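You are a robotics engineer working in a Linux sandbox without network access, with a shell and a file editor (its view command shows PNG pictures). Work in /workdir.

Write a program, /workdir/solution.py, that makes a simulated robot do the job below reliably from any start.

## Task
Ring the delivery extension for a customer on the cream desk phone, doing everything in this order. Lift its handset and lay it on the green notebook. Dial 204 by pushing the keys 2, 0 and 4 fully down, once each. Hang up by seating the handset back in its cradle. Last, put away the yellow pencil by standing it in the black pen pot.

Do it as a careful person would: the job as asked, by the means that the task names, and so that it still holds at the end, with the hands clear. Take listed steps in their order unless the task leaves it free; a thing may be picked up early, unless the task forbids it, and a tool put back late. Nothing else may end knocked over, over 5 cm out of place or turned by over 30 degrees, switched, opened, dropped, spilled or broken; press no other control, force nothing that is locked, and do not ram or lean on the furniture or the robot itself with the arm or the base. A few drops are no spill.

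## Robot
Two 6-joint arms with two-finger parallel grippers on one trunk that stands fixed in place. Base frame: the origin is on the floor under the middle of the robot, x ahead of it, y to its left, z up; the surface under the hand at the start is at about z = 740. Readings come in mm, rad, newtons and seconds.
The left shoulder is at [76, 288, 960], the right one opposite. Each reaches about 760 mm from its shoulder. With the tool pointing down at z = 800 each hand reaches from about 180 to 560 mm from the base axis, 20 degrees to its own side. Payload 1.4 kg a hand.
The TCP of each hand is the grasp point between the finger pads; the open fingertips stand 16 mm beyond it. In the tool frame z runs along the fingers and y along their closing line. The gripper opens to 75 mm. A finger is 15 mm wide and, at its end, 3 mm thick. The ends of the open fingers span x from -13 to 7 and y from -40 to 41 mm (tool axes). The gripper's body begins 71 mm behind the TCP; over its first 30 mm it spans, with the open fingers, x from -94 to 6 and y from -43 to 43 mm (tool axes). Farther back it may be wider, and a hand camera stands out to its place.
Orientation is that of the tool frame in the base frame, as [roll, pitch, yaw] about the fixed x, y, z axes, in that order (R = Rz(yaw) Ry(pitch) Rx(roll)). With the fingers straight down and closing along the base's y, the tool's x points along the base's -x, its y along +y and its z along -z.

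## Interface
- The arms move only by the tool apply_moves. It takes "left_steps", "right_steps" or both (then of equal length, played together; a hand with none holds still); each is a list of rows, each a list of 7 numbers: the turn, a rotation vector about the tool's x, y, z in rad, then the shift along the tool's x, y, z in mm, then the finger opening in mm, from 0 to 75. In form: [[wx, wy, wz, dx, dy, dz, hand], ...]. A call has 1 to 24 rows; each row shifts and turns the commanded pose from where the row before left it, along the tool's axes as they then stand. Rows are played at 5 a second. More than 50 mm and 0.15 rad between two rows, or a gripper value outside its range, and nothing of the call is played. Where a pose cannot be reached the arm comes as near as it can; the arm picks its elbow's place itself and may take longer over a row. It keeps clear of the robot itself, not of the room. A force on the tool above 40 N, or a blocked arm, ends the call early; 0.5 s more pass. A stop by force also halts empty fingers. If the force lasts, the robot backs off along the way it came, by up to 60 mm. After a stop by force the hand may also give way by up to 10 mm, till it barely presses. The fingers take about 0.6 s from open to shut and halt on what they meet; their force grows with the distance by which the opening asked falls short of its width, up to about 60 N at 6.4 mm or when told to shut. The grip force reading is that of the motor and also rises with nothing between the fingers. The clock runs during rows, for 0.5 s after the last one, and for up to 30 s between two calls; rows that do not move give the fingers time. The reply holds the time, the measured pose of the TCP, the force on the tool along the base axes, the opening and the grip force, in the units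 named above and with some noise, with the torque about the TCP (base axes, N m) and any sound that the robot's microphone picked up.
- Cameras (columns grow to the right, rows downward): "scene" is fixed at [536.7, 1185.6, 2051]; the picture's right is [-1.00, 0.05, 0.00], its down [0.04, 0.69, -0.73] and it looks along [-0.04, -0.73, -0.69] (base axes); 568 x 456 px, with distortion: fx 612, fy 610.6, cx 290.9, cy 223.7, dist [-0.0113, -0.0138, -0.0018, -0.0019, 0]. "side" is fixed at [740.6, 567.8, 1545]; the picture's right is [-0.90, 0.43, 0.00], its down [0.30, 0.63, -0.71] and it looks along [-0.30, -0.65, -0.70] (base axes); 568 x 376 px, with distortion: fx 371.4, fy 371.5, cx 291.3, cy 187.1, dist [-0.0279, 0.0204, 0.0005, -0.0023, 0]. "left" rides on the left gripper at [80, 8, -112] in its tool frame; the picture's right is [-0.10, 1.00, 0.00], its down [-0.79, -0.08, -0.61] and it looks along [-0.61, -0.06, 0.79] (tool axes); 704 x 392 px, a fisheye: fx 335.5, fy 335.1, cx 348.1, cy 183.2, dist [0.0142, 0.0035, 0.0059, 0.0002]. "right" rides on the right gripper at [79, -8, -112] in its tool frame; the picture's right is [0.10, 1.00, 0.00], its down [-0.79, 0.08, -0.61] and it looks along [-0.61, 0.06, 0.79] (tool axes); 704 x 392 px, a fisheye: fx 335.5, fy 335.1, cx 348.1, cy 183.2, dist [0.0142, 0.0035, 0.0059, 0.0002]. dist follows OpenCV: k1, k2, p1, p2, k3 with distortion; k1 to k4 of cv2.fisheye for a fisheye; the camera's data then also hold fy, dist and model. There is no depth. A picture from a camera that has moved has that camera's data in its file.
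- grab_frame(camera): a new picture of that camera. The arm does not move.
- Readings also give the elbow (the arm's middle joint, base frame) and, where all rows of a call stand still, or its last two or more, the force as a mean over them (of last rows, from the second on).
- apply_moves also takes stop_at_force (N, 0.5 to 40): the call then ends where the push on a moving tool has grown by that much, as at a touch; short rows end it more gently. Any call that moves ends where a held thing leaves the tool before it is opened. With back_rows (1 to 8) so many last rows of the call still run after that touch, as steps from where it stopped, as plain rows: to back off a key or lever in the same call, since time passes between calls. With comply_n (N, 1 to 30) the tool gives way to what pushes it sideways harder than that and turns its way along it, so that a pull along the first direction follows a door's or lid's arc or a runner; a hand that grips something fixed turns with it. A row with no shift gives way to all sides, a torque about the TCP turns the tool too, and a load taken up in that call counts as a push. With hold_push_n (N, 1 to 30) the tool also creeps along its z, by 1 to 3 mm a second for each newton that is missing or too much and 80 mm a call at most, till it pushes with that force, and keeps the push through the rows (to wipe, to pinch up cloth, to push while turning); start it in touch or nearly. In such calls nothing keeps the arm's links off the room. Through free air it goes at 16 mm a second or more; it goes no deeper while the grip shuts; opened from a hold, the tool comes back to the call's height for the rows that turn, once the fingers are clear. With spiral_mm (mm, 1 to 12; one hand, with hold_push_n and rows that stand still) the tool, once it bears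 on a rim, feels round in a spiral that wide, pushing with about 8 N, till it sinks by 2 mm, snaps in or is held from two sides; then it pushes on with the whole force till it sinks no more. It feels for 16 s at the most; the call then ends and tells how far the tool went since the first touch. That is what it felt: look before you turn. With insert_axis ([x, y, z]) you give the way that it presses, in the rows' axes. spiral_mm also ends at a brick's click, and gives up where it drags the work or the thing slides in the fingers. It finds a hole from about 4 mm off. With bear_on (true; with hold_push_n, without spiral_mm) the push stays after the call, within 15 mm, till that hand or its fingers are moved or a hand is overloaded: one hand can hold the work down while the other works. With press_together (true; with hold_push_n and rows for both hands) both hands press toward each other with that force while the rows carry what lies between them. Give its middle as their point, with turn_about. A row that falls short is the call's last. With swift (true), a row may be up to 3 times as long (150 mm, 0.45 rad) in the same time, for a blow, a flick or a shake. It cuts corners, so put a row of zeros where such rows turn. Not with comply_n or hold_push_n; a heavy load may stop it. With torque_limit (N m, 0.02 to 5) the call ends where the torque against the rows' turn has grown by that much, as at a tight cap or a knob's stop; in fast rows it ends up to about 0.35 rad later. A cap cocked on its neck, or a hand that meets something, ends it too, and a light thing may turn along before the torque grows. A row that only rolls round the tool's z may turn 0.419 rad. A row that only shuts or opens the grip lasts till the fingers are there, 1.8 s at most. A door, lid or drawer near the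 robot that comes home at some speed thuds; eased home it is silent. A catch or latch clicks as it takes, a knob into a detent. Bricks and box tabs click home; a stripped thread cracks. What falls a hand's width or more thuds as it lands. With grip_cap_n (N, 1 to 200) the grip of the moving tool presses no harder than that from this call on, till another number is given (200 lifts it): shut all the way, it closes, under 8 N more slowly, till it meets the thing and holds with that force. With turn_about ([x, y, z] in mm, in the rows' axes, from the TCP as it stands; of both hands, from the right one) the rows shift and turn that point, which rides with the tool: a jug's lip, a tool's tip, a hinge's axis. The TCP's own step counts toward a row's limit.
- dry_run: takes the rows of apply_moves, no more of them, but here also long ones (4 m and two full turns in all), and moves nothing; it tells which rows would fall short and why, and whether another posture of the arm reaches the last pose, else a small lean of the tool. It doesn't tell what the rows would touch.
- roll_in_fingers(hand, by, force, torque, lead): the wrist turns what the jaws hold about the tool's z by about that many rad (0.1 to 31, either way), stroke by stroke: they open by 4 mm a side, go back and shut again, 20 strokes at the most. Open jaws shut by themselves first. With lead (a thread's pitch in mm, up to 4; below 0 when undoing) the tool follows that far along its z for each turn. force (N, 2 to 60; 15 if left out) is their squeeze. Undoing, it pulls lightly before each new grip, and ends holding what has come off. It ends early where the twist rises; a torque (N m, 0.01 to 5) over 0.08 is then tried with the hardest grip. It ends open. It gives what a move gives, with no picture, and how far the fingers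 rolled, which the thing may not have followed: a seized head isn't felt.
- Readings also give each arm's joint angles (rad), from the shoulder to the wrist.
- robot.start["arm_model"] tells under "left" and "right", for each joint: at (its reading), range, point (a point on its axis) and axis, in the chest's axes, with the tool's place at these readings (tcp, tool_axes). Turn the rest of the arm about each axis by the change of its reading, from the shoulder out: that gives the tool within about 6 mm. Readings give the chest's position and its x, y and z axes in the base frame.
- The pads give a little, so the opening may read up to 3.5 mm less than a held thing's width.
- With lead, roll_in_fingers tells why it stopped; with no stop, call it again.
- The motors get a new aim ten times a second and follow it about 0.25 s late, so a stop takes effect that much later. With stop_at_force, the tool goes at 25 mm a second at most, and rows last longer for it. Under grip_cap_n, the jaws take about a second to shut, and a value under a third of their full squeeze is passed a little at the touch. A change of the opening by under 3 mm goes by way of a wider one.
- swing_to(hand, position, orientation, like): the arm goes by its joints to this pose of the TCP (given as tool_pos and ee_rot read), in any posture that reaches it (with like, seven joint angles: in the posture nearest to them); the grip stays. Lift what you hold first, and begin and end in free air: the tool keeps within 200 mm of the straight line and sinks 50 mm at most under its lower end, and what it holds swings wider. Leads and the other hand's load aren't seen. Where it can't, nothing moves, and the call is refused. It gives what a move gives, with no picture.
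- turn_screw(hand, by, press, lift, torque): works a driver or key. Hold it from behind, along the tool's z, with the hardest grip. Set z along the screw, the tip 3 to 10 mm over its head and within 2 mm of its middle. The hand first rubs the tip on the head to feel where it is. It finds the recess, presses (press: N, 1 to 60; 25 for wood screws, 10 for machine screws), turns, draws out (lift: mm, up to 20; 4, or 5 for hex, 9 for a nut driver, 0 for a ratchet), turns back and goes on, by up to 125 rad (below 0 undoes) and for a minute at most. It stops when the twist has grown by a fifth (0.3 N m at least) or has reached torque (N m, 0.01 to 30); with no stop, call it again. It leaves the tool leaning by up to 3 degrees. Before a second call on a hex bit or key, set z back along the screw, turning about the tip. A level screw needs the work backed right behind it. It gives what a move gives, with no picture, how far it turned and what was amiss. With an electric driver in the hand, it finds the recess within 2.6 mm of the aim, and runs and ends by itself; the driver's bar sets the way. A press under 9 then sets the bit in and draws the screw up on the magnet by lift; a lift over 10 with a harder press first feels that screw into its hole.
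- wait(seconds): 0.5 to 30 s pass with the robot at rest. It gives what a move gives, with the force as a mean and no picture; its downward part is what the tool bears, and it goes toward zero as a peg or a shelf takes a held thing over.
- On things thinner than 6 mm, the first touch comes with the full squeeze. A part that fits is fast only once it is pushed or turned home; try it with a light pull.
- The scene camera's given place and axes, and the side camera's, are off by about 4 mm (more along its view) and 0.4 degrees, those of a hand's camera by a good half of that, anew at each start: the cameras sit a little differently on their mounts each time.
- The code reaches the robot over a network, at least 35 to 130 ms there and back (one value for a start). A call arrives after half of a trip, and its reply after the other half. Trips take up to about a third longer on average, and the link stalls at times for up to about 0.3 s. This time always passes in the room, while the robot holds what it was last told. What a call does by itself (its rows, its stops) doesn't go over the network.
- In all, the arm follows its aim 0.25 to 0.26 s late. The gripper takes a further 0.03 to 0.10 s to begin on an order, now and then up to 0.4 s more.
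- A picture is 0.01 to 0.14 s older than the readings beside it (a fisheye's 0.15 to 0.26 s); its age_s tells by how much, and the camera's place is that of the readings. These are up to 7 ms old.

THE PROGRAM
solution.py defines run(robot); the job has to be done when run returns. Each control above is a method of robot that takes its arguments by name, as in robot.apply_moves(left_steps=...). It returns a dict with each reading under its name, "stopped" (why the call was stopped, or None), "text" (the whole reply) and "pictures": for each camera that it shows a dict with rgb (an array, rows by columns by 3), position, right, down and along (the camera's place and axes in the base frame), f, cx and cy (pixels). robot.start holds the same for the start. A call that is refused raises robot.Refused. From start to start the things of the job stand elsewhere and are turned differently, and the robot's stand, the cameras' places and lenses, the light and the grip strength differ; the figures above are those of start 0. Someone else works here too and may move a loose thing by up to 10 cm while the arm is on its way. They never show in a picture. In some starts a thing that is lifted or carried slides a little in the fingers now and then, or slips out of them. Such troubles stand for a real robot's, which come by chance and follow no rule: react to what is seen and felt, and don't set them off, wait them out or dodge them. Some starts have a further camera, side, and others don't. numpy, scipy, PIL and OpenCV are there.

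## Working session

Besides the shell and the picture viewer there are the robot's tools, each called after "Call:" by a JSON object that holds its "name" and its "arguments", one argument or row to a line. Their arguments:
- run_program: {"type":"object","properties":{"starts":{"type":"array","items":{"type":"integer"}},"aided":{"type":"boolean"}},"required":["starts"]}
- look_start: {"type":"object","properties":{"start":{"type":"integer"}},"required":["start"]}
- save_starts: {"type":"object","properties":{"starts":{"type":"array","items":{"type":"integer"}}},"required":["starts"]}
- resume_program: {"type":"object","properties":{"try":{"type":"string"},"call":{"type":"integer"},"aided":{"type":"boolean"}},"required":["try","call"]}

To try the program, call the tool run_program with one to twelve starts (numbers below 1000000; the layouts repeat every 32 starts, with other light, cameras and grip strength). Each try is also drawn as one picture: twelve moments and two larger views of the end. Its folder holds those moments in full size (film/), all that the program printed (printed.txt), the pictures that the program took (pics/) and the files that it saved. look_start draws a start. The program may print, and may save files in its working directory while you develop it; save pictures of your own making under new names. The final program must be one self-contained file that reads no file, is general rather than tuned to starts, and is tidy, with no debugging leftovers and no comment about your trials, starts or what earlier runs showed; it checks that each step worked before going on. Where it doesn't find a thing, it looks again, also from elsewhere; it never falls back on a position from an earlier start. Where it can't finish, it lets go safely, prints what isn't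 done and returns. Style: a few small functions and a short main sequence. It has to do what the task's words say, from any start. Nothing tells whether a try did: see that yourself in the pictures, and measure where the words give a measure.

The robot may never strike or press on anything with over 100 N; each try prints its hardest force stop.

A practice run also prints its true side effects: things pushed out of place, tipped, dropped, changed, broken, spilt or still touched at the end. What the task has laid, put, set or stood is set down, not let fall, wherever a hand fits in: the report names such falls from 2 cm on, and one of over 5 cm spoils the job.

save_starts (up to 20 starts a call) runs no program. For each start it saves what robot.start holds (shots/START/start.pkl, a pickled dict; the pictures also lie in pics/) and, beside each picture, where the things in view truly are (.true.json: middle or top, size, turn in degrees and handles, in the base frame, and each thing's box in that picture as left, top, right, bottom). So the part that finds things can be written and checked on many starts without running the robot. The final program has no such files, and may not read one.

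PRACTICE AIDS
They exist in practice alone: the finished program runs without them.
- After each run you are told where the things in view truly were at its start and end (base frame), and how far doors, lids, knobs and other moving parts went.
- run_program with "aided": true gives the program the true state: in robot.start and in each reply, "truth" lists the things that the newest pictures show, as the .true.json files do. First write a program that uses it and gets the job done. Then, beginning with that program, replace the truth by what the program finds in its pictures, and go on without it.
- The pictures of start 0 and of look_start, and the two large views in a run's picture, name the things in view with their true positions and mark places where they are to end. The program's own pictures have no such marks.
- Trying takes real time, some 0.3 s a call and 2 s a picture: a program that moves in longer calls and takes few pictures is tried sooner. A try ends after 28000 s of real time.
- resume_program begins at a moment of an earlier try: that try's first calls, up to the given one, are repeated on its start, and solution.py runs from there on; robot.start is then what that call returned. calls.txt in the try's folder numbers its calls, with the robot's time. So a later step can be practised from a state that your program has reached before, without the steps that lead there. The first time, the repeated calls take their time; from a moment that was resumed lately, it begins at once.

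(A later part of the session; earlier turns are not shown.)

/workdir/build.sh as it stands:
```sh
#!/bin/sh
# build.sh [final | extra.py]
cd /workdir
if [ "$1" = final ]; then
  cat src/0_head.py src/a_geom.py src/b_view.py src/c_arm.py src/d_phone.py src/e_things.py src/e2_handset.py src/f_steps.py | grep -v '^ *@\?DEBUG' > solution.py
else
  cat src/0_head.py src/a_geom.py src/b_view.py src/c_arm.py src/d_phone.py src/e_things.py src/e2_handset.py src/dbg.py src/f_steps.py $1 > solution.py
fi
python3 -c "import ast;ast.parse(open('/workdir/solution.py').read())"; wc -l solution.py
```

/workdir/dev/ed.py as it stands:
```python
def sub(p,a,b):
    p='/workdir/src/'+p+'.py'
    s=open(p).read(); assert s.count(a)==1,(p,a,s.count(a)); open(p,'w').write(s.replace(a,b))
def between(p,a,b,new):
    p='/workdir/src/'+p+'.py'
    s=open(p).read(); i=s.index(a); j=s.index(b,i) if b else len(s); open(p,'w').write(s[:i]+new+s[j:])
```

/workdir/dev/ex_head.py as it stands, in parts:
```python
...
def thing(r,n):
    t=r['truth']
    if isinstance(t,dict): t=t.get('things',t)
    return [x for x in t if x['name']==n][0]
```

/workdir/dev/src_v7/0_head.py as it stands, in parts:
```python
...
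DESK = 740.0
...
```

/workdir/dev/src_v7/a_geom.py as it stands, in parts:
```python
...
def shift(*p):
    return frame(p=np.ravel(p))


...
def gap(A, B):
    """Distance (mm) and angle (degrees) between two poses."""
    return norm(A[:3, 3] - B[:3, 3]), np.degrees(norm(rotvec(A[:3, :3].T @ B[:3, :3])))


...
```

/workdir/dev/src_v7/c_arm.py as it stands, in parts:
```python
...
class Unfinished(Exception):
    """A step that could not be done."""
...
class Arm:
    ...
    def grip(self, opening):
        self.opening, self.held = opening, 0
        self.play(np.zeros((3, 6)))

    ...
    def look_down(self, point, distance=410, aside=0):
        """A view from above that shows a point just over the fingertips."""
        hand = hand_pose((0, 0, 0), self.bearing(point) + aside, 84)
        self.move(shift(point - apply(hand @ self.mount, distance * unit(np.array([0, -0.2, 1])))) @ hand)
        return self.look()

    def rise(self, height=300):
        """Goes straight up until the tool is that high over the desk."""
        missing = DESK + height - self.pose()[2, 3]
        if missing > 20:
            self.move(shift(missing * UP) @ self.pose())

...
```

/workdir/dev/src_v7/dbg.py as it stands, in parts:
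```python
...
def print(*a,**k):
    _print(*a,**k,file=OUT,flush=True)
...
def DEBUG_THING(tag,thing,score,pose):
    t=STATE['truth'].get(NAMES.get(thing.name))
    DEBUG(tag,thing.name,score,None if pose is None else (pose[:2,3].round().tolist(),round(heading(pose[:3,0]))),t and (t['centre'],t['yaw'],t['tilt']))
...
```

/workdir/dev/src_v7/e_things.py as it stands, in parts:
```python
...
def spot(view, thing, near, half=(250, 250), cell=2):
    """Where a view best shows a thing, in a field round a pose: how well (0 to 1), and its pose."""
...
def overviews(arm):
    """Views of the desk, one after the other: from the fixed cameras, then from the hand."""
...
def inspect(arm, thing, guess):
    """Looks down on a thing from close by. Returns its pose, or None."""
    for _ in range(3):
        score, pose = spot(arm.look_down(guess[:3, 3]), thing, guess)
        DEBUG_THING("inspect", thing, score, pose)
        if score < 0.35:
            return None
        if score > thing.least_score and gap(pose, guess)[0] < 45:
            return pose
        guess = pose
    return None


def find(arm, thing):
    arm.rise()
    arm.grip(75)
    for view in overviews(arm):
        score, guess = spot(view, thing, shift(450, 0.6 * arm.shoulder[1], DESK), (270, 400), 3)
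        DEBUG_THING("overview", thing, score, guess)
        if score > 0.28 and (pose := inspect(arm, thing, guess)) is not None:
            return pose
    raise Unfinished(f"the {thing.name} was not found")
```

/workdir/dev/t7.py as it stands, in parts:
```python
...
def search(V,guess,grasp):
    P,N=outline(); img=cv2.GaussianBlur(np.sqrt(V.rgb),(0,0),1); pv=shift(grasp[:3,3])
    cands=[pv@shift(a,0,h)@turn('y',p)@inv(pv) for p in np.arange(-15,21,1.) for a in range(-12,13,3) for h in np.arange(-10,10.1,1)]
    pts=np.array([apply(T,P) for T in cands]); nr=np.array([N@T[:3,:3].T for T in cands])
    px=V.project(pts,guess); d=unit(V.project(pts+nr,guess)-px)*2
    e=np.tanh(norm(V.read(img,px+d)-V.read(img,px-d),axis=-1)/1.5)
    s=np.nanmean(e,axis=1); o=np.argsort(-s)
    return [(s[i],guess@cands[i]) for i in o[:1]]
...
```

```bash
cd /workdir && cat src/c_arm.py; ls; ls tries 2>/dev/null | tail
```

```text
# ---------------------------------------------------------------- arms

JOINTS = [0, 1, 3, 4, 5, 6]
SLACK = np.array([2.5, 10, 6.5, 4, 3.5, 4]) / 1000  # rad by which friction lets each joint trail its aim
TIP = np.array([1.0, 0.0, 16.0])
FINGER = np.array([(x, y, z) for z, back, thick in [(16, -5, 3), (-15, -25, 8), (-45, -55, 18), (-71, -94, 24)]
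                   for x in (back, 7) for y in (0, thick)])
FINGER_RIM = np.array([(-37.3, 0, -32.8), (-20.9, 0, -5.8), (-4.5, 0, 14.7), (6.8, 0, 14.4), (6.8, 2.6, 14.4),
                       (7.5, 7, -13), (7.5, 9.8, -19.8), (7.5, 15.2, -32.8)])  # as its camera sees it
BODY = np.array([*product(range(-94, 8, 20), range(-48, 49, 16), (-62, -100, -140)),
                 *product((30, 60, 100), (-28, 0, 28), (-95, -135))])  # with the camera
UP = np.array([0.0, 0.0, 1.0])


def finger_corners(opening):
    """The corners of the two fingers, in the tool's frame."""
    return [(FINGER + [0, opening / 2, 0]) * [1, side, 1] for side in (1, -1)]


def finger_outline(eye):
    points, normals, tangents = [], [], []
    for side in (1, -1):
        for a, b in pairwise((FINGER_RIM + [0, 37.5, 0]) * [1, side, 1]):
            for point in np.linspace(a, b, int(norm(b - a) / 4) + 4)[1:-1]:
                points.append(point)
                normals.append(side * np.cross(b - a, point - eye))
                tangents.append(b - a)
    return np.array(points), unit(np.array(normals)), unit(np.array(tangents))


class Unfinished(Exception):
    """A step that could not be done."""


class Lost(Exception):
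    """A thing has left the hand, or the place where it was seen."""


class Arm:
    """One arm. Its poses are true ones: the readings, corrected by what its camera has seen."""

    def __init__(self, robot, side, readings):
        self.robot, self.side, self.readings = robot, side, readings
        model, chest = robot.start["arm_model"][side], np.array(robot.start["chest position"])
        self.zero, self.limits, self.axes = (np.array(model[k])[JOINTS] for k in ("at", "range", "axis"))
        self.pivots = np.array(model["point"])[JOINTS] + chest
        self.tool = frame(Rotation.from_matrix(np.transpose(model["tool_axes"])).as_matrix(), model["tcp"] + chest)
        self.mount = inv(self.read_pose()) @ camera_pose(robot.start["pictures"][side])
        self.offsets, self.base, self.sightings = np.zeros(6), np.zeros(3), []
        self.lead, self.pressing, self.opening, self.held, self.load = np.zeros(6), False, 75.0, 0, []
        self.shoulder, self.phone, self.taken_at = self.pivots[0], None, None
        self.keep_within(35)

    def keep_within(self, overreach):
        """Keeps the joints off their ends and the elbow bent: nearly straight, the readings go astray."""
        self.low, self.high = self.limits.T + np.array([[1], [-1]]) * [0.05, 0.05, 0.05, 0.17, 0.15, 0.05]
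        self.low[2] = 0.24 + 2 * np.arccos(1 - (11 + max(0, overreach)) / 528)

    def reading(self, name):
        return np.array(self.readings[f"{self.side}_{name}"])

    def read_pose(self):
        return frame(Rotation.from_euler("xyz", self.reading("ee_rot")).as_matrix(), self.reading("tool_pos"))

    def joints(self):
        return self.reading("joint angles")[JOINTS]

    def chain(self, q):
        """The tool's pose, and each joint's pivot and axis, at the joint angles q."""
        T, pivots, axes = np.eye(4), [], []
        for pivot, axis, R in zip(self.pivots, self.axes, rotation(self.axes * (q - self.zero)[:, None])):
            pivots.append(apply(T, pivot))
            axes.append(T[:3, :3] @ axis)
            T = T @ frame(R, pivot - R @ pivot)
        return T @ self.tool, np.array(pivots), np.array(axes)

    def true_pose(self, q):
        return shift(self.base) @ self.chain(q + self.offsets)[0]

    def pose(self):
        q = self.joints()
        return self.true_pose(q) @ inv(self.chain(q)[0]) @ self.read_pose()

    def solve(self, goal, q=(0, 0.3, 1.6, 0.6, 1.6, 0)):
        """The joint readings that come nearest to a true pose, and by how much they miss it."""
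        q = np.array(q)
        low, high = np.minimum(self.low, q), np.maximum(self.high, q)
        for _ in range(40):
            T, pivots, axes = self.chain(q + self.offsets)
            miss = np.r_[goal[:3, 3] - self.base - T[:3, 3], 200 * rotvec(goal[:3, :3] @ T[:3, :3].T)]
            if norm(miss) < 0.02:
                break
            jacobian = np.vstack([np.cross(axes, T[:3, 3] - pivots).T, 200 * axes.T])
            pull = jacobian.T @ miss
            jacobian[:, (q <= low) & (pull < 0) | (q >= high) & (pull > 0)] = 0
            step = np.linalg.solve(jacobian.T @ jacobian + 50 * np.eye(6), jacobian.T @ miss)
            q = np.clip(q + step * min(1, 0.4 / (abs(step).max() + 1e-9)), low, high)
            if abs(step).max() < 1e-5:
                break
        return q, norm(miss)

    def reaches(self, *goals, within=0.5):
        return all(self.solve(goal)[1] < within for goal in goals)

    def bearing(self, point):
        return heading(point - self.shoulder)

    def play(self, rows):
        rows = [[*map(float, row), float(self.opening)] for row in rows]
        self.readings.update(self.robot.apply_moves(**{f"{self.side}_steps": rows}))
        if self.held and ("left the tool" in self.readings["text"] or self.reading("opening") < self.held / 2):
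            self.held = 0
            raise Lost
        return self.readings["stopped"]

    def rows_through(self, aims):
        rows = []
        for A, B in pairwise(self.chain(q)[0] for q in aims):
            distance, angle = gap(A, B)
            parts = int(max(distance / 48, angle / 8.3)) + 1
            for i in range(parts):
                step = inv(between(A, B, i / parts)) @ between(A, B, (i + 1) / parts)
                rows.append(np.r_[rotvec(step[:3, :3]), step[:3, 3]])
        return rows

    def move(self, goal, step=35, lead=None):
        """Goes straight to a pose, `step` mm a row. Tells why it stopped early.

        Each joint's aim runs ahead of it by its slack, or by the given lead."""
        start = self.pose()
        distance, angle = gap(start, goal)
        path = [self.solve(start, self.joints())[0]]
        for t in np.linspace(0, 1, int(max(distance, 5 * angle) / step) + 2)[1:]:
            q, miss = self.solve(between(start, goal, t), path[-1])
            path.append(q)
        if miss > 50 and self.reaches(goal):
            path = np.linspace(path[0], self.solve(goal)[0], 2 * len(path))
        if lead is None:
            leads = SLACK * np.clip(np.diff(path, axis=0) / 0.002, -1, 1)
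            last = self.lead if self.pressing else np.clip(self.lead, -SLACK, SLACK)  # what lies beyond it is sag
            aims = [path[0] + last, path[0] + leads[0], *(path[1:] + leads)]
        else:
            aims = [path[0] + self.lead, path[-1] + lead]
        rows, self.lead, self.pressing = self.rows_through(aims), np.zeros(6), lead is not None
        for i in range(0, len(rows), 24):
            if self.play(rows[i:i + 24]):
                return self.readings["stopped"]
        self.lead = aims[-1] - self.solve(self.pose(), path[-1])[0]
        return None

    def settle(self, goal, within=1.2, step=35):
        """Moves to a pose and makes up for sag."""
        for _ in range(5):
            stopped = self.move(goal, step)
            distance, angle = gap(self.pose(), goal)
            DEBUG_MOVE(self, distance, angle)
            if stopped or max(distance, 2 * angle) < within:
                break
        return stopped

    def creep(self, start, way, reach, step=1.5):
        """Runs up to a pose and inches on, with no joint turning back. Yields how far the tool lags after each step."""
        self.move(start)
        lead = self.lead
        for depth in np.arange(step, reach, step):
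            if self.move(shift(way * depth) @ start, lead=lead):
                return
            yield depth - way @ (self.pose() - start)[:3, 3]

    def touch(self, start, way, reach, give=4):
        """Inches on until something holds the tool up."""
        for lag in self.creep(start, way, reach, 2):
            DEBUG_LAG(lag)
            if lag > give:
                break

    def withdraw(self, goal):
        """Leaves what it presses at one stroke, with all joints turning back together."""
        way = self.solve(goal, self.joints())[0] - self.solve(self.pose(), self.joints())[0]
        self.move(goal, lead=np.sign(way) * (abs(way) > 0.004) * SLACK * [1, 2.2, 1.5, 1, 1, 1])

    def grip(self, opening):
        self.opening, self.held = opening, 0
        self.play(np.zeros((3, 6)))

    def take(self, least, most, load=()):
        """Shuts the fingers on a thing whose width lies in that range; `load` are its corners in the tool's frame."""
        opening = self.opening
        self.grip(0)
        DEBUG("take", self.reading("opening"))
        if not least < self.reading("opening") < most:
            self.grip(opening)
            raise Lost
        self.held, self.load, self.taken_at = float(self.reading("opening")), load, self.pose()

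    def put_back(self):
        """Sets down what the hand still holds where it was taken, and lifts the hand clear."""
        if self.held:
            self.rise(220)
            self.move(shift((self.pose() - self.taken_at)[2, 3] * UP) @ self.taken_at, 25)
            self.settle(shift(45 * UP) @ self.taken_at, 3, 20)
            self.touch(shift(20 * UP) @ self.taken_at, -UP, 40)
            self.grip(self.held + 25)
        self.move(self.pose() @ shift(0, 0, -60), 20)
        self.rise(240)

    def picture(self):
        self.readings.update(self.robot.wait(seconds=0.5))
        return self.robot.grab_frame(camera=self.side)["pictures"][self.side]

    def look(self):
        """A view from the hand at rest, with the gripper and its load masked out."""
        view = View(self.picture(), self.pose() @ self.mount)
        for corners in [*finger_corners(self.reading("opening")), self.load if self.held else []]:
            for i in range(0, len(corners) - 4, 4):
                view.hide(corners[i:i + 8], self.pose())
        view.hidden[int(view.project(np.array([7.0, 0, -58]), self.pose())[1]):] = 1
        DEBUG_VIEW(self, view)
        return view

    def align_camera(self):
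        """Learns how the camera sits on the hand from where it sees the open fingers against the desk."""
        self.rise(200)
        self.grip(75)
        lightest, spread = 0, (0.15, 0.15, 0.15, 3, 3, 3)
        for x, y in [(330, 0.5), (330, 1.1), (400, 0.8), (280, 0.8)]:
            self.move(hand_pose([x, y * self.shoulder[1], DESK + 200], 0, 95))
            view = View(self.picture(), self.mount)
            lightest = np.maximum(lightest, np.sqrt(view.rgb.max(axis=2)))
            T, agree, seen = fit_edges(view, lightest, np.eye(4), finger_outline, (8, 6, 4, 2, 1.5), spread)
            DEBUG("align", self.side, agree, seen, apply(T, TIP) - TIP)
            if agree > 0.9 * seen:
                break
        self.mount = inv(T) @ self.mount

    def look_down(self, point, distance=410, aside=0):
        """A view from above that shows a point just over the fingertips."""
        hand = hand_pose((0, 0, 0), self.bearing(point) + aside, 84)
        self.move(shift(point - apply(hand @ self.mount, distance * unit(np.array([0, -0.2, 1])))) @ hand)
        return self.look()

    def rise(self, height=300):
        """Goes straight up until the tool is that high over the desk."""
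        missing = DESK + height - self.pose()[2, 3]
        if missing > 20:
            self.move(shift(missing * UP) @ self.pose())

    def park(self):
        self.rise(240)
        self.move(hand_pose(self.shoulder * [1, 1.05, 0] + [230, 0, DESK + 350], 0, 50))

    def calibrate(self, seen, height, upward):
        """Fits the joints' offsets to the sightings of a thing of known height and tilt. Returns its pose anew."""
        q, in_hand = self.joints(), inv(self.pose()) @ seen
        self.sightings.append((q, inv(self.true_pose(q)) @ seen, norm(in_hand[:3, 3]) / 250 + 0.7))
        home = np.array([0, 0.47, 1.63, 1.04, 1.57, 0])
        spread = np.r_[np.radians([1, 1, 1, 5, 2, 2]), 30, 30, 30]

        def misses(x):
            self.offsets, self.base = np.split(x * spread, [6])
            out = [x, (self.true_pose(home) - self.chain(home)[0])[:3, 3] / 6]
            for q, sighting, doubt in self.sightings[-12:]:
                T = self.true_pose(q) @ sighting
                out.append(np.r_[np.degrees(T[:2, :3] @ upward) / 0.5, (T[2, 3] - height) / 2.5] / doubt)
            return np.concatenate(out)

        misses(least_squares(misses, np.r_[self.offsets, self.base] / spread, loss="soft_l1", f_scale=2).x)
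        self.keep_within(self.base[0])
        return self.pose() @ in_hand


build.sh
dev
pics
runs
shots
solution.py
src
start0
```

```bash
cd /workdir && ls runs | tr '\n' ' '; ls runs/041* | head -20; grep -h "^.*inspect" runs/0[2-3]*/*/debug.txt runs/0[2-3]*/*/*/debug.txt 2>/dev/null | head -5; cat src/dbg.py | head -70
```

```text
003_start0 004_start0 005_start0 006_start1 006_start2 006_start4 007_start0 008_start0 009_start0 009_start4 010_start1 010_start10 010_start15 010_start17 010_start26 010_start3 010_start5 010_start8 011_start1 011_start15 011_start26 011_start5 012_start15 012_start5 013_start11 013_start12 013_start13 013_start14 013_start16 013_start18 013_start19 013_start6 013_start7 013_start9 014_start17 014_start33 014_start38 014_start48 014_start49 014_start81 015_start100 015_start101 015_start102 015_start103 015_start104 015_start105 015_start106 015_start107 016_start108 016_start109 016_start110 016_start111 016_start112 016_start113 017_start114 017_start115 017_start116 017_start117 017_start118 017_start119 017_start120 017_start121 018_start119 018_start132 018_start136 018_start151 018_start155 018_start158 018_start183 019_start122 019_start123 019_start124 019_start125 019_start126 019_start132 020_start127 020_start128 020_start129 020_start130 020_start131 020_start133 021_start129 021_start131 021_start133 021_start138 022_start224 022_start225 022_start226 022_start227 022_start228 022_start229 022_start230 022_start231 022_start232 022_start233 022_start234 022_start235 023_start128 024_start236 024_start237 024_start238 024_start239 024_start240 024_start241 024_start242 024_start243 024_start244 024_start245 025_start242 026_start242 027_start232 027_start234 027_start242 028_start242 029_start234 029_start242 030_start242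 031_start242 032_start242 033_start242 034_start242 035_start242 036_start229 036_start242 036_start7 037_start242 038_start229 038_start236 038_start242 039_start246 039_start247 039_start248 039_start249 039_start250 039_start251 039_start252 039_start253 039_start254 039_start255 040_start246 040_start255 041_start256 041_start257 041_start258 041_start259 041_start260 041_start261 041_start262 041_start263 041_start264 041_start265 041_start266 041_start267 runs/041_start256:
calls.txt
film
film.png
pics
printed.txt
solution.py

runs/041_start257:
calls.txt
film
film.png
pics
printed.txt
solution.py

runs/041_start258:
calls.txt
film
film.png
import pickle
np.set_printoptions(precision=1, suppress=True, linewidth=170)
LOG=[]; VIEWS=[]; STATE={'truth':{}, 'n':0, 'moves':[]}
NAMES={'green notebook':'notebook','yellow pencil':'pencil','pen pot':'pen pot','handset':'coaching phone handset'}
OUT=open('debug.txt','w')
_print=print
def print(*a,**k):
    _print(*a,**k,file=OUT,flush=True)
def DEBUG(*a):
    print('[%d]'%STATE['n'],*[round(float(x),2) if isinstance(x,(float,np.floating)) else x for x in a])
def DEBUG_MOVE(arm,d,a): STATE['moves'].append((STATE['n'],round(float(d),1),round(float(a),1)))
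def DEBUG_LAG(x): print('%.1f'%x,end=' '); return x
def DEBUG_VIEW(arm,view):
    VIEWS.append(dict(n=STATE['n'],side=arm.side,picture=view.picture,pose=view.pose.copy(),hidden=view.hidden.copy(),tool=arm.pose(),phone=arm.phone,truth=dict(STATE['truth']),opening=float(arm.reading('opening'))))
def true_phone():
    t=STATE['truth'].get('coaching phone cradle')
    if t:
        yaw=t['yaw']+90; c=apply(shift(t['top'])@turn('z',yaw),[-32.6,-103,0]); return phone_pose(c[0],c[1],yaw)
def DEBUG_PHONE(arm,view):
    VIEWS[-1].update(pose=view.pose.copy(),tool=arm.pose(),phone=arm.phone)
    P=true_phone()
    DEBUG(arm.side,'offs',np.degrees(arm.offsets),arm.base,'phone',arm.phone[:3,3] if P is None else (arm.phone-P)[:3,3],round(heading(-arm.phone[:3,2]),1))
def DEBUG_THING(tag,thing,score,pose):
    t=STATE['truth'].get(NAMES.get(thing.name))
    DEBUG(tag,thing.name,score,None if pose is None else (pose[:2,3].round().tolist(),round(heading(pose[:3,0]))),t and (t['centre'],t['yaw'],t['tilt']))
def DEBUG_TRUTH(tag,name):
    t=STATE['truth'].get(NAMES.get(name,name)); DEBUG(tag,name,t and (t['centre'],t['yaw'],t['tilt']))
def true_handset(t): return shift(t['centre'])@turn('z',t['yaw']+90)@turn('y',-t['tilt'])@shift(0,0,-19.5)
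def DEBUG_HANDSET(tag,score,T):
    t=STATE['truth'].get('coaching phone handset'); e=None
    if t:
        Tt=true_handset(t); D=shift(0,0,-27)@inv(Tt)@T@shift(0,0,27); e=np.r_[D[:3,3],np.degrees(rotvec(D[:3,:3]))]
    DEBUG(tag,'handset',score,T[:3,3],round(heading(T[:3,0])),round(np.degrees(np.arcsin(T[2,0]))),'err',e)
def DEBUG_HELD(arm, grasp, name="handset"):
    if not STATE['truth']: return
    arm.look()
    if name=="handset": return DEBUG_HANDSET('held',float(arm.reading('opening')),arm.pose() @ inv(grasp))
    T = arm.pose() @ inv(grasp) @ shift(91, 0, 3.5)
    DEBUG_TRUTH(f"held {arm.reading('opening')} est {T[:3, 3]} {heading(T[:3, 0]):.0f} {np.degrees(np.arcsin(T[2, 0])):.0f}", name)
def DEBUG_RUN(f):
    def g(robot):
        try: f(Spy(robot))
        except Exception:
            import traceback; print(traceback.format_exc()); _print(traceback.format_exc())
        finally: save()
    return g
class Spy:
    def __init__(s,r):
        s.r=r; s.start=r.start; s.Refused=r.Refused; s.note(r.start)
    def note(s,out):
        for t in out.get('truth') or []: STATE['truth'][t['name']]=t
    def __getattr__(s,n):
        def f(**k):
            out=getattr(s.r,n)(**k); STATE['n']+=1; s.note(out)
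            LOG.append((n,k,{a:b for a,b in out.items() if a!='pictures' or k.get('camera') in ('scene','side')}))
            extra=[x for x in out['text'].split('\n') if not x.startswith(('time','left_','right_','chest','taken','stops so')) and 'joints allow' not in x]
            if extra or out['stopped']: DEBUG('  !',out.get('time'),out['stopped'],extra)
            return out
        return f
def save(): pickle.dump(dict(log=LOG,views=VIEWS,moves=STATE['moves']),open('log.pkl','wb'))
```

```bash
cd /workdir && find runs -name debug.txt | grep -E 'runs/0(1[5-8]|2[1-9]|3|4)' | xargs grep -H "inspect" | python3 -c "
import sys,re,collections,numpy as np
d=collections.defaultdict(list)
for l in sys.stdin:
    m=re.search(r'inspect (green notebook|yellow pencil|pen pot) ([0-9.]+)',l)
    if m: d[m[1]].append((float(m[2]),l.split('/')[1]))
for k,v in d.items():
    v.sort(); print(k,len(v),v[:8],np.median([a for a,_ in v]))
"; ls shots | wc -l; cat runs/041_start264/calls.txt | tail -30 | cut -c1-150
```

```text
green notebook 163 [(0.41, '021_start138'), (0.41, '021_start138'), (0.42, '021_start138'), (0.43, '021_start138'), (0.54, '017_start119'), (0.54, '017_start119'), (0.55, '017_start119'), (0.55, '017_start119')] 0.94
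pen pot 59 [(0.6, '016_start111'), (0.65, '018_start151'), (0.67, '017_start117'), (0.67, '018_start183'), (0.68, '017_start118'), (0.69, '016_start109'), (0.69, '016_start113'), (0.69, '017_start116')] 0.86
yellow pencil 59 [(0.7, '022_start229'), (0.78, '015_start107'), (0.83, '015_start105'), (0.83, '021_start131'), (0.84, '016_start110'), (0.84, '016_start112'), (0.84, '017_start114'), (0.84, '022_start224')] 0.86
40
222 234.8 s apply_moves
223 235.7 s apply_moves
224 236.7 s apply_moves
225 237.7 s wait
226 237.8 s grab_frame
227 239.3 s apply_moves
228 240.4 s apply_moves
229 242.8 s apply_moves
230 244.0 s apply_moves
231 244.0 s grab_frame
232 247.4 s apply_moves
233 248.5 s wait
234 248.5 s grab_frame
235 250.3 s apply_moves
236 251.5 s apply_moves
237 251.6 s grab_frame
238 253.7 s apply_moves
239 254.8 s wait
240 254.8 s grab_frame
241 256.7 s apply_moves
242 257.8 s wait
243 257.9 s grab_frame
244 260.0 s apply_moves
245 261.1 s wait
246 261.1 s grab_frame
247 262.8 s apply_moves
248 266.2 s apply_moves
249 267.4 s apply_moves
250 268.3 s apply_moves
251 269.3 s apply_moves
```

```bash
cd /workdir && python3 - <<'E'
import sys
sys.path.insert(0,'dev')
from ed import *
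sub('e_things','''    """Looks down on a thing from close by. Returns its pose, or None."""
    for _ in range(3):
        score, pose = spot(arm.look_down(guess[:3, 3]), thing, guess)
        DEBUG_THING("inspect", thing, score, pose)
        if score < 0.35:
            return None
        if score > thing.least_score and gap(pose, guess)[0] < 45:
            return pose
        guess = pose
    return None


def find(arm, thing):
    arm.rise()
    arm.grip(75)
    for view in overviews(arm):
        score, guess = spot(view, thing, shift(450, 0.6 * arm.shoulder[1], DESK), (270, 400), 3)
        DEBUG_THING("overview", thing, score, guess)
        if score > 0.28 and (pose := inspect(arm, thing, guess)) is not None:
            return pose
    raise Unfinished(f"the {thing.name} was not found")
''','''    """Looks down on a thing from close by. Returns how well it shows, and its pose."""
    for _ in range(3):
        score, pose = spot(arm.look_down(guess[:3, 3]), thing, guess)
        DEBUG_THING("inspect", thing, score, pose)
        if score < 0.35 or gap(pose, guess)[0] < 45:
            return score, pose
        guess = pose
    return 0, guess


def find(arm, thing):
    """Looks from place to place until a thing shows plainly. Returns the pose of its best sighting."""
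    arm.rise()
    arm.grip(75)
    best, pose = 0, None
    for view in overviews(arm):
        score, guess = spot(view, thing, shift(450, 0.6 * arm.shoulder[1], DESK), (270, 400), 3)
        DEBUG_THING("overview", thing, score, guess)
        if score > 0.28:
            best, pose = max((best, pose), inspect(arm, thing, guess), key=lambda sighting: sighting[0])
        if best > thing.least_score + 0.13:
            break
    if best < thing.least_score:
        raise Unfinished(f"the {thing.name} was not found")
    return pose
''')
E
./build.sh
```

```text
1274 solution.py
```

Call:
{"name": "run_program", "arguments": {
  "starts": [264]
}}

```text
start 264: the program ran to its end; ended at 348 s after 319 calls; force stops 0; side effects: none; picture: runs/042_start264/film.png
truly, at the start (base frame, mm): coaching phone handset middle [489.0, 474.0, 856.0], turned -45.0 degrees; notebook middle [388.0, 293.0, 746.0], turned -44.0 degrees; coaching phone two key middle [559.0, 398.0, 823.0], slid to 0.0 (shut 0.0, open 2.0); coaching phone zero key middle [534.0, 372.0, 780.0], slid to 0.0 (shut 0.0, open 2.0); coaching phone four key middle [536.0, 404.0, 809.0], slid to 0.0 (shut 0.0, open 2.0); coaching phone cradle top [500.0, 484.0, 844.0], turned -45.0 degrees; pencil middle [383.0, 112.0, 743.0], turned -135.0 degrees; pen pot middle [511.0, 81.0, 787.0], turned 105.0 degrees; return form middle [350.0, 704.0, 744.0], its own corners [[175.0, 681.0, 744.0], [328.0, 529.0, 745.0], [525.0, 726.0, 744.0], [372.0, 879.0, 744.0]], 100% lying open; letter tray middle [350.0, 704.0, 772.0], turned -45.0 degrees; ballpoint middle [493.0, 64.0, 805.0], turned -165.0 degrees; ballpoint middle [536.0, 75.0, 805.0], turned -165.0 degrees; coaching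 phone mail key middle [522.0, 434.0, 823.0], slid to 0.0 (shut 0.0, open 2.0); coaching phone redial key middle [509.0, 422.0, 801.0], slid to 0.0 (shut 0.0, open 2.0)
truly, at the end (base frame, mm): coaching phone handset middle [488.0, 475.0, 856.0], turned -45.0 degrees; notebook middle [388.0, 293.0, 746.0], turned -44.0 degrees; coaching phone two key middle [559.0, 398.0, 823.0], slid to 0.0 (shut 0.0, open 2.0); coaching phone zero key middle [534.0, 373.0, 780.0], slid to 0.0 (shut 0.0, open 2.0); coaching phone four key middle [536.0, 404.0, 809.0], slid to 0.0 (shut 0.0, open 2.0); coaching phone cradle top [500.0, 484.0, 844.0], turned -45.0 degrees; pencil middle [544.0, 82.0, 832.0], turned 125.0 degrees; pen pot middle [512.0, 81.0, 787.0], turned 105.0 degrees; coaching phone mail key middle [522.0, 435.0, 823.0], slid to 0.0 (shut 0.0, open 2.0); coaching phone redial key middle [509.0, 422.0, 801.0], slid to 0.0 (shut 0.0, open 2.0); coaching phone one key middle [544.0, 413.0, 823.0], slid to 0.0 (shut 0.0, open 2.0); coaching phone seven key middle [527.0, 396.0, 795.0], slid to 0.0 (shut 0.0, open 2.0); coaching phone five key middle [550.0, 389.0, 809.0], slid to 0.0 (shut 0.0, open 2.0); coaching phone star key middle [519.0, 387.0, 780.0], slid to 0.0 (shut 0.0, open 2.0); coaching phone eight key middle [542.0, 381.0, 795.0], slid to 0.0 (shut 0.0, open 2.0); coaching phone three key middle [574.0, 383.0, 823.0], slid to 0.0 (shut 0.0, open 2.0)
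truly, parts that move: coaching phone two key slides from 0 (shut) to 2 (open) mm: 0 at the start, 0 to 1.5 on the way, 0 at the end; coaching phone zero key slides from 0 (shut) to 2 (open) mm: 0 at the start, 0 to 1.5 on the way, 0 at the end; coaching phone four key slides from 0 (shut) to 2 (open) mm: 0 at the start, 0 to 1.5 on the way, 0 at the end; coaching phone mail key slides from 0 (shut) to 2 (open) mm: 0 at the start, 0 to 0 on the way, 0 at the end; coaching phone redial key slides from 0 (shut) to 2 (open) mm: 0 at the start, 0 to 0 on the way, 0 at the end; coaching phone one key slides from 0 (shut) to 2 (open) mm: 0 at the start, 0 to 0 on the way, 0 at the end; coaching phone seven key slides from 0 (shut) to 2 (open) mm: 0 at the start, 0 to 0 on the way, 0 at the end; coaching phone five key slides from 0 (shut) to 2 (open) mm: 0 at the start, 0 to 0 on the way, 0 at the end
```

```bash
cd /workdir && grep -E "overview|inspect|=====|pinch|chose|over |in pot|near" runs/042_start264/debug.txt | cut -c1-160; cat runs/042_start264/printed.txt
```

```text
[0] ===== get_ready
[36] overview green notebook 0.94 ([393.0, 287.0], 45) None
[39] inspect green notebook 0.92 ([387.0, 287.0], 48) None
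[44] chose left 1
[44] ===== lay_handset
[47] overview green notebook 0.85 ([390.0, 290.0], 45) None
[50] inspect green notebook 0.91 ([388.0, 288.0], 48) None
[97] ===== ring
[105] chose left 1
[172] ===== hang_up
[180] near handset 0.73 [390.6 286.3 755.9] 35 1 err None
[184] near handset 0.81 [389.2 289.1 754. ] 36 0 err None
[229] ===== stow_pencil
[233] overview pen pot 0.88 ([516.0, 77.0], 18) None
[236] inspect pen pot 0.9 ([514.0, 83.0], 15) None
[239] overview yellow pencil 0.4 ([666.0, 98.0], 53) None
[242] inspect yellow pencil 0.53 ([672.0, 124.0], 53) None
[243] overview yellow pencil 0.36 ([675.0, 26.0], 120) None
[246] inspect yellow pencil 0.48 ([683.0, 142.0], 55) None
[249] inspect yellow pencil 0.55 ([655.0, 110.0], 53) None
[252] overview yellow pencil 0.64 ([387.0, 101.0], 132) None
[255] inspect yellow pencil 0.92 ([385.0, 111.0], 135) None
[256] chose left 13
[256] pinch [-0.5  0.  -0.8] clear 42.36
[261] near yellow pencil 0.62 ([383.0, 105.0], 135) None
[264] near yellow pencil 0.85 ([387.0, 103.0], 135) None
[283] over pen pot 0.74 ([514.0, 75.0], 15) None
[317] in pot? 0.88 0.18
```

View /workdir/runs/042_start264/film.png

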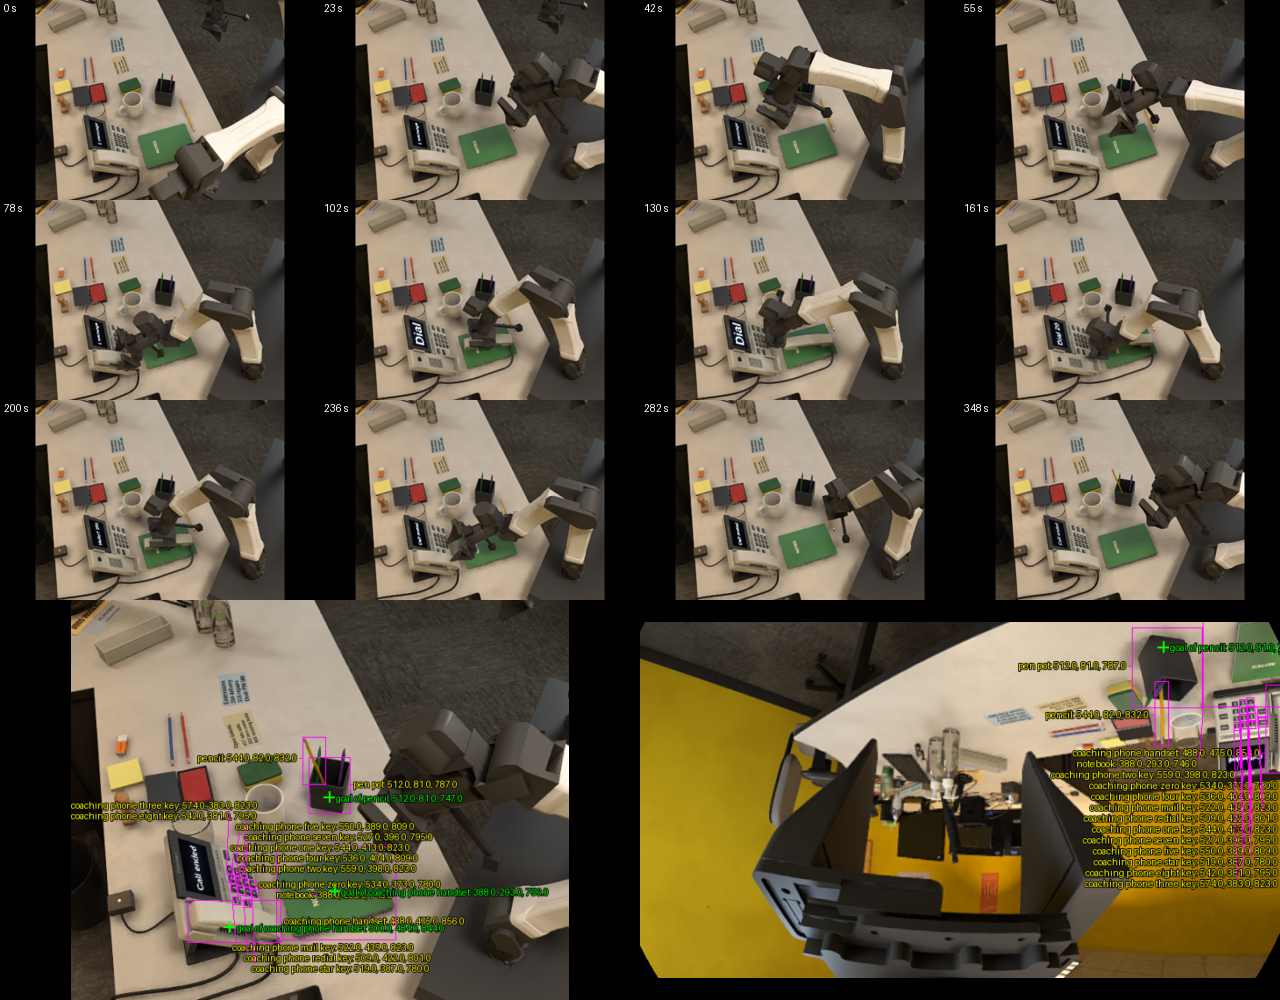

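```bash
cd /workdir && ./build.sh final && cp solution.py dev/final_v8.py && rm -rf dev/src_v8 && cp -r src dev/src_v8 && grep -c DEBUG solution.py; awk 'length>120' solution.py | wc -l
```

```text
1165 solution.py
0
0
```

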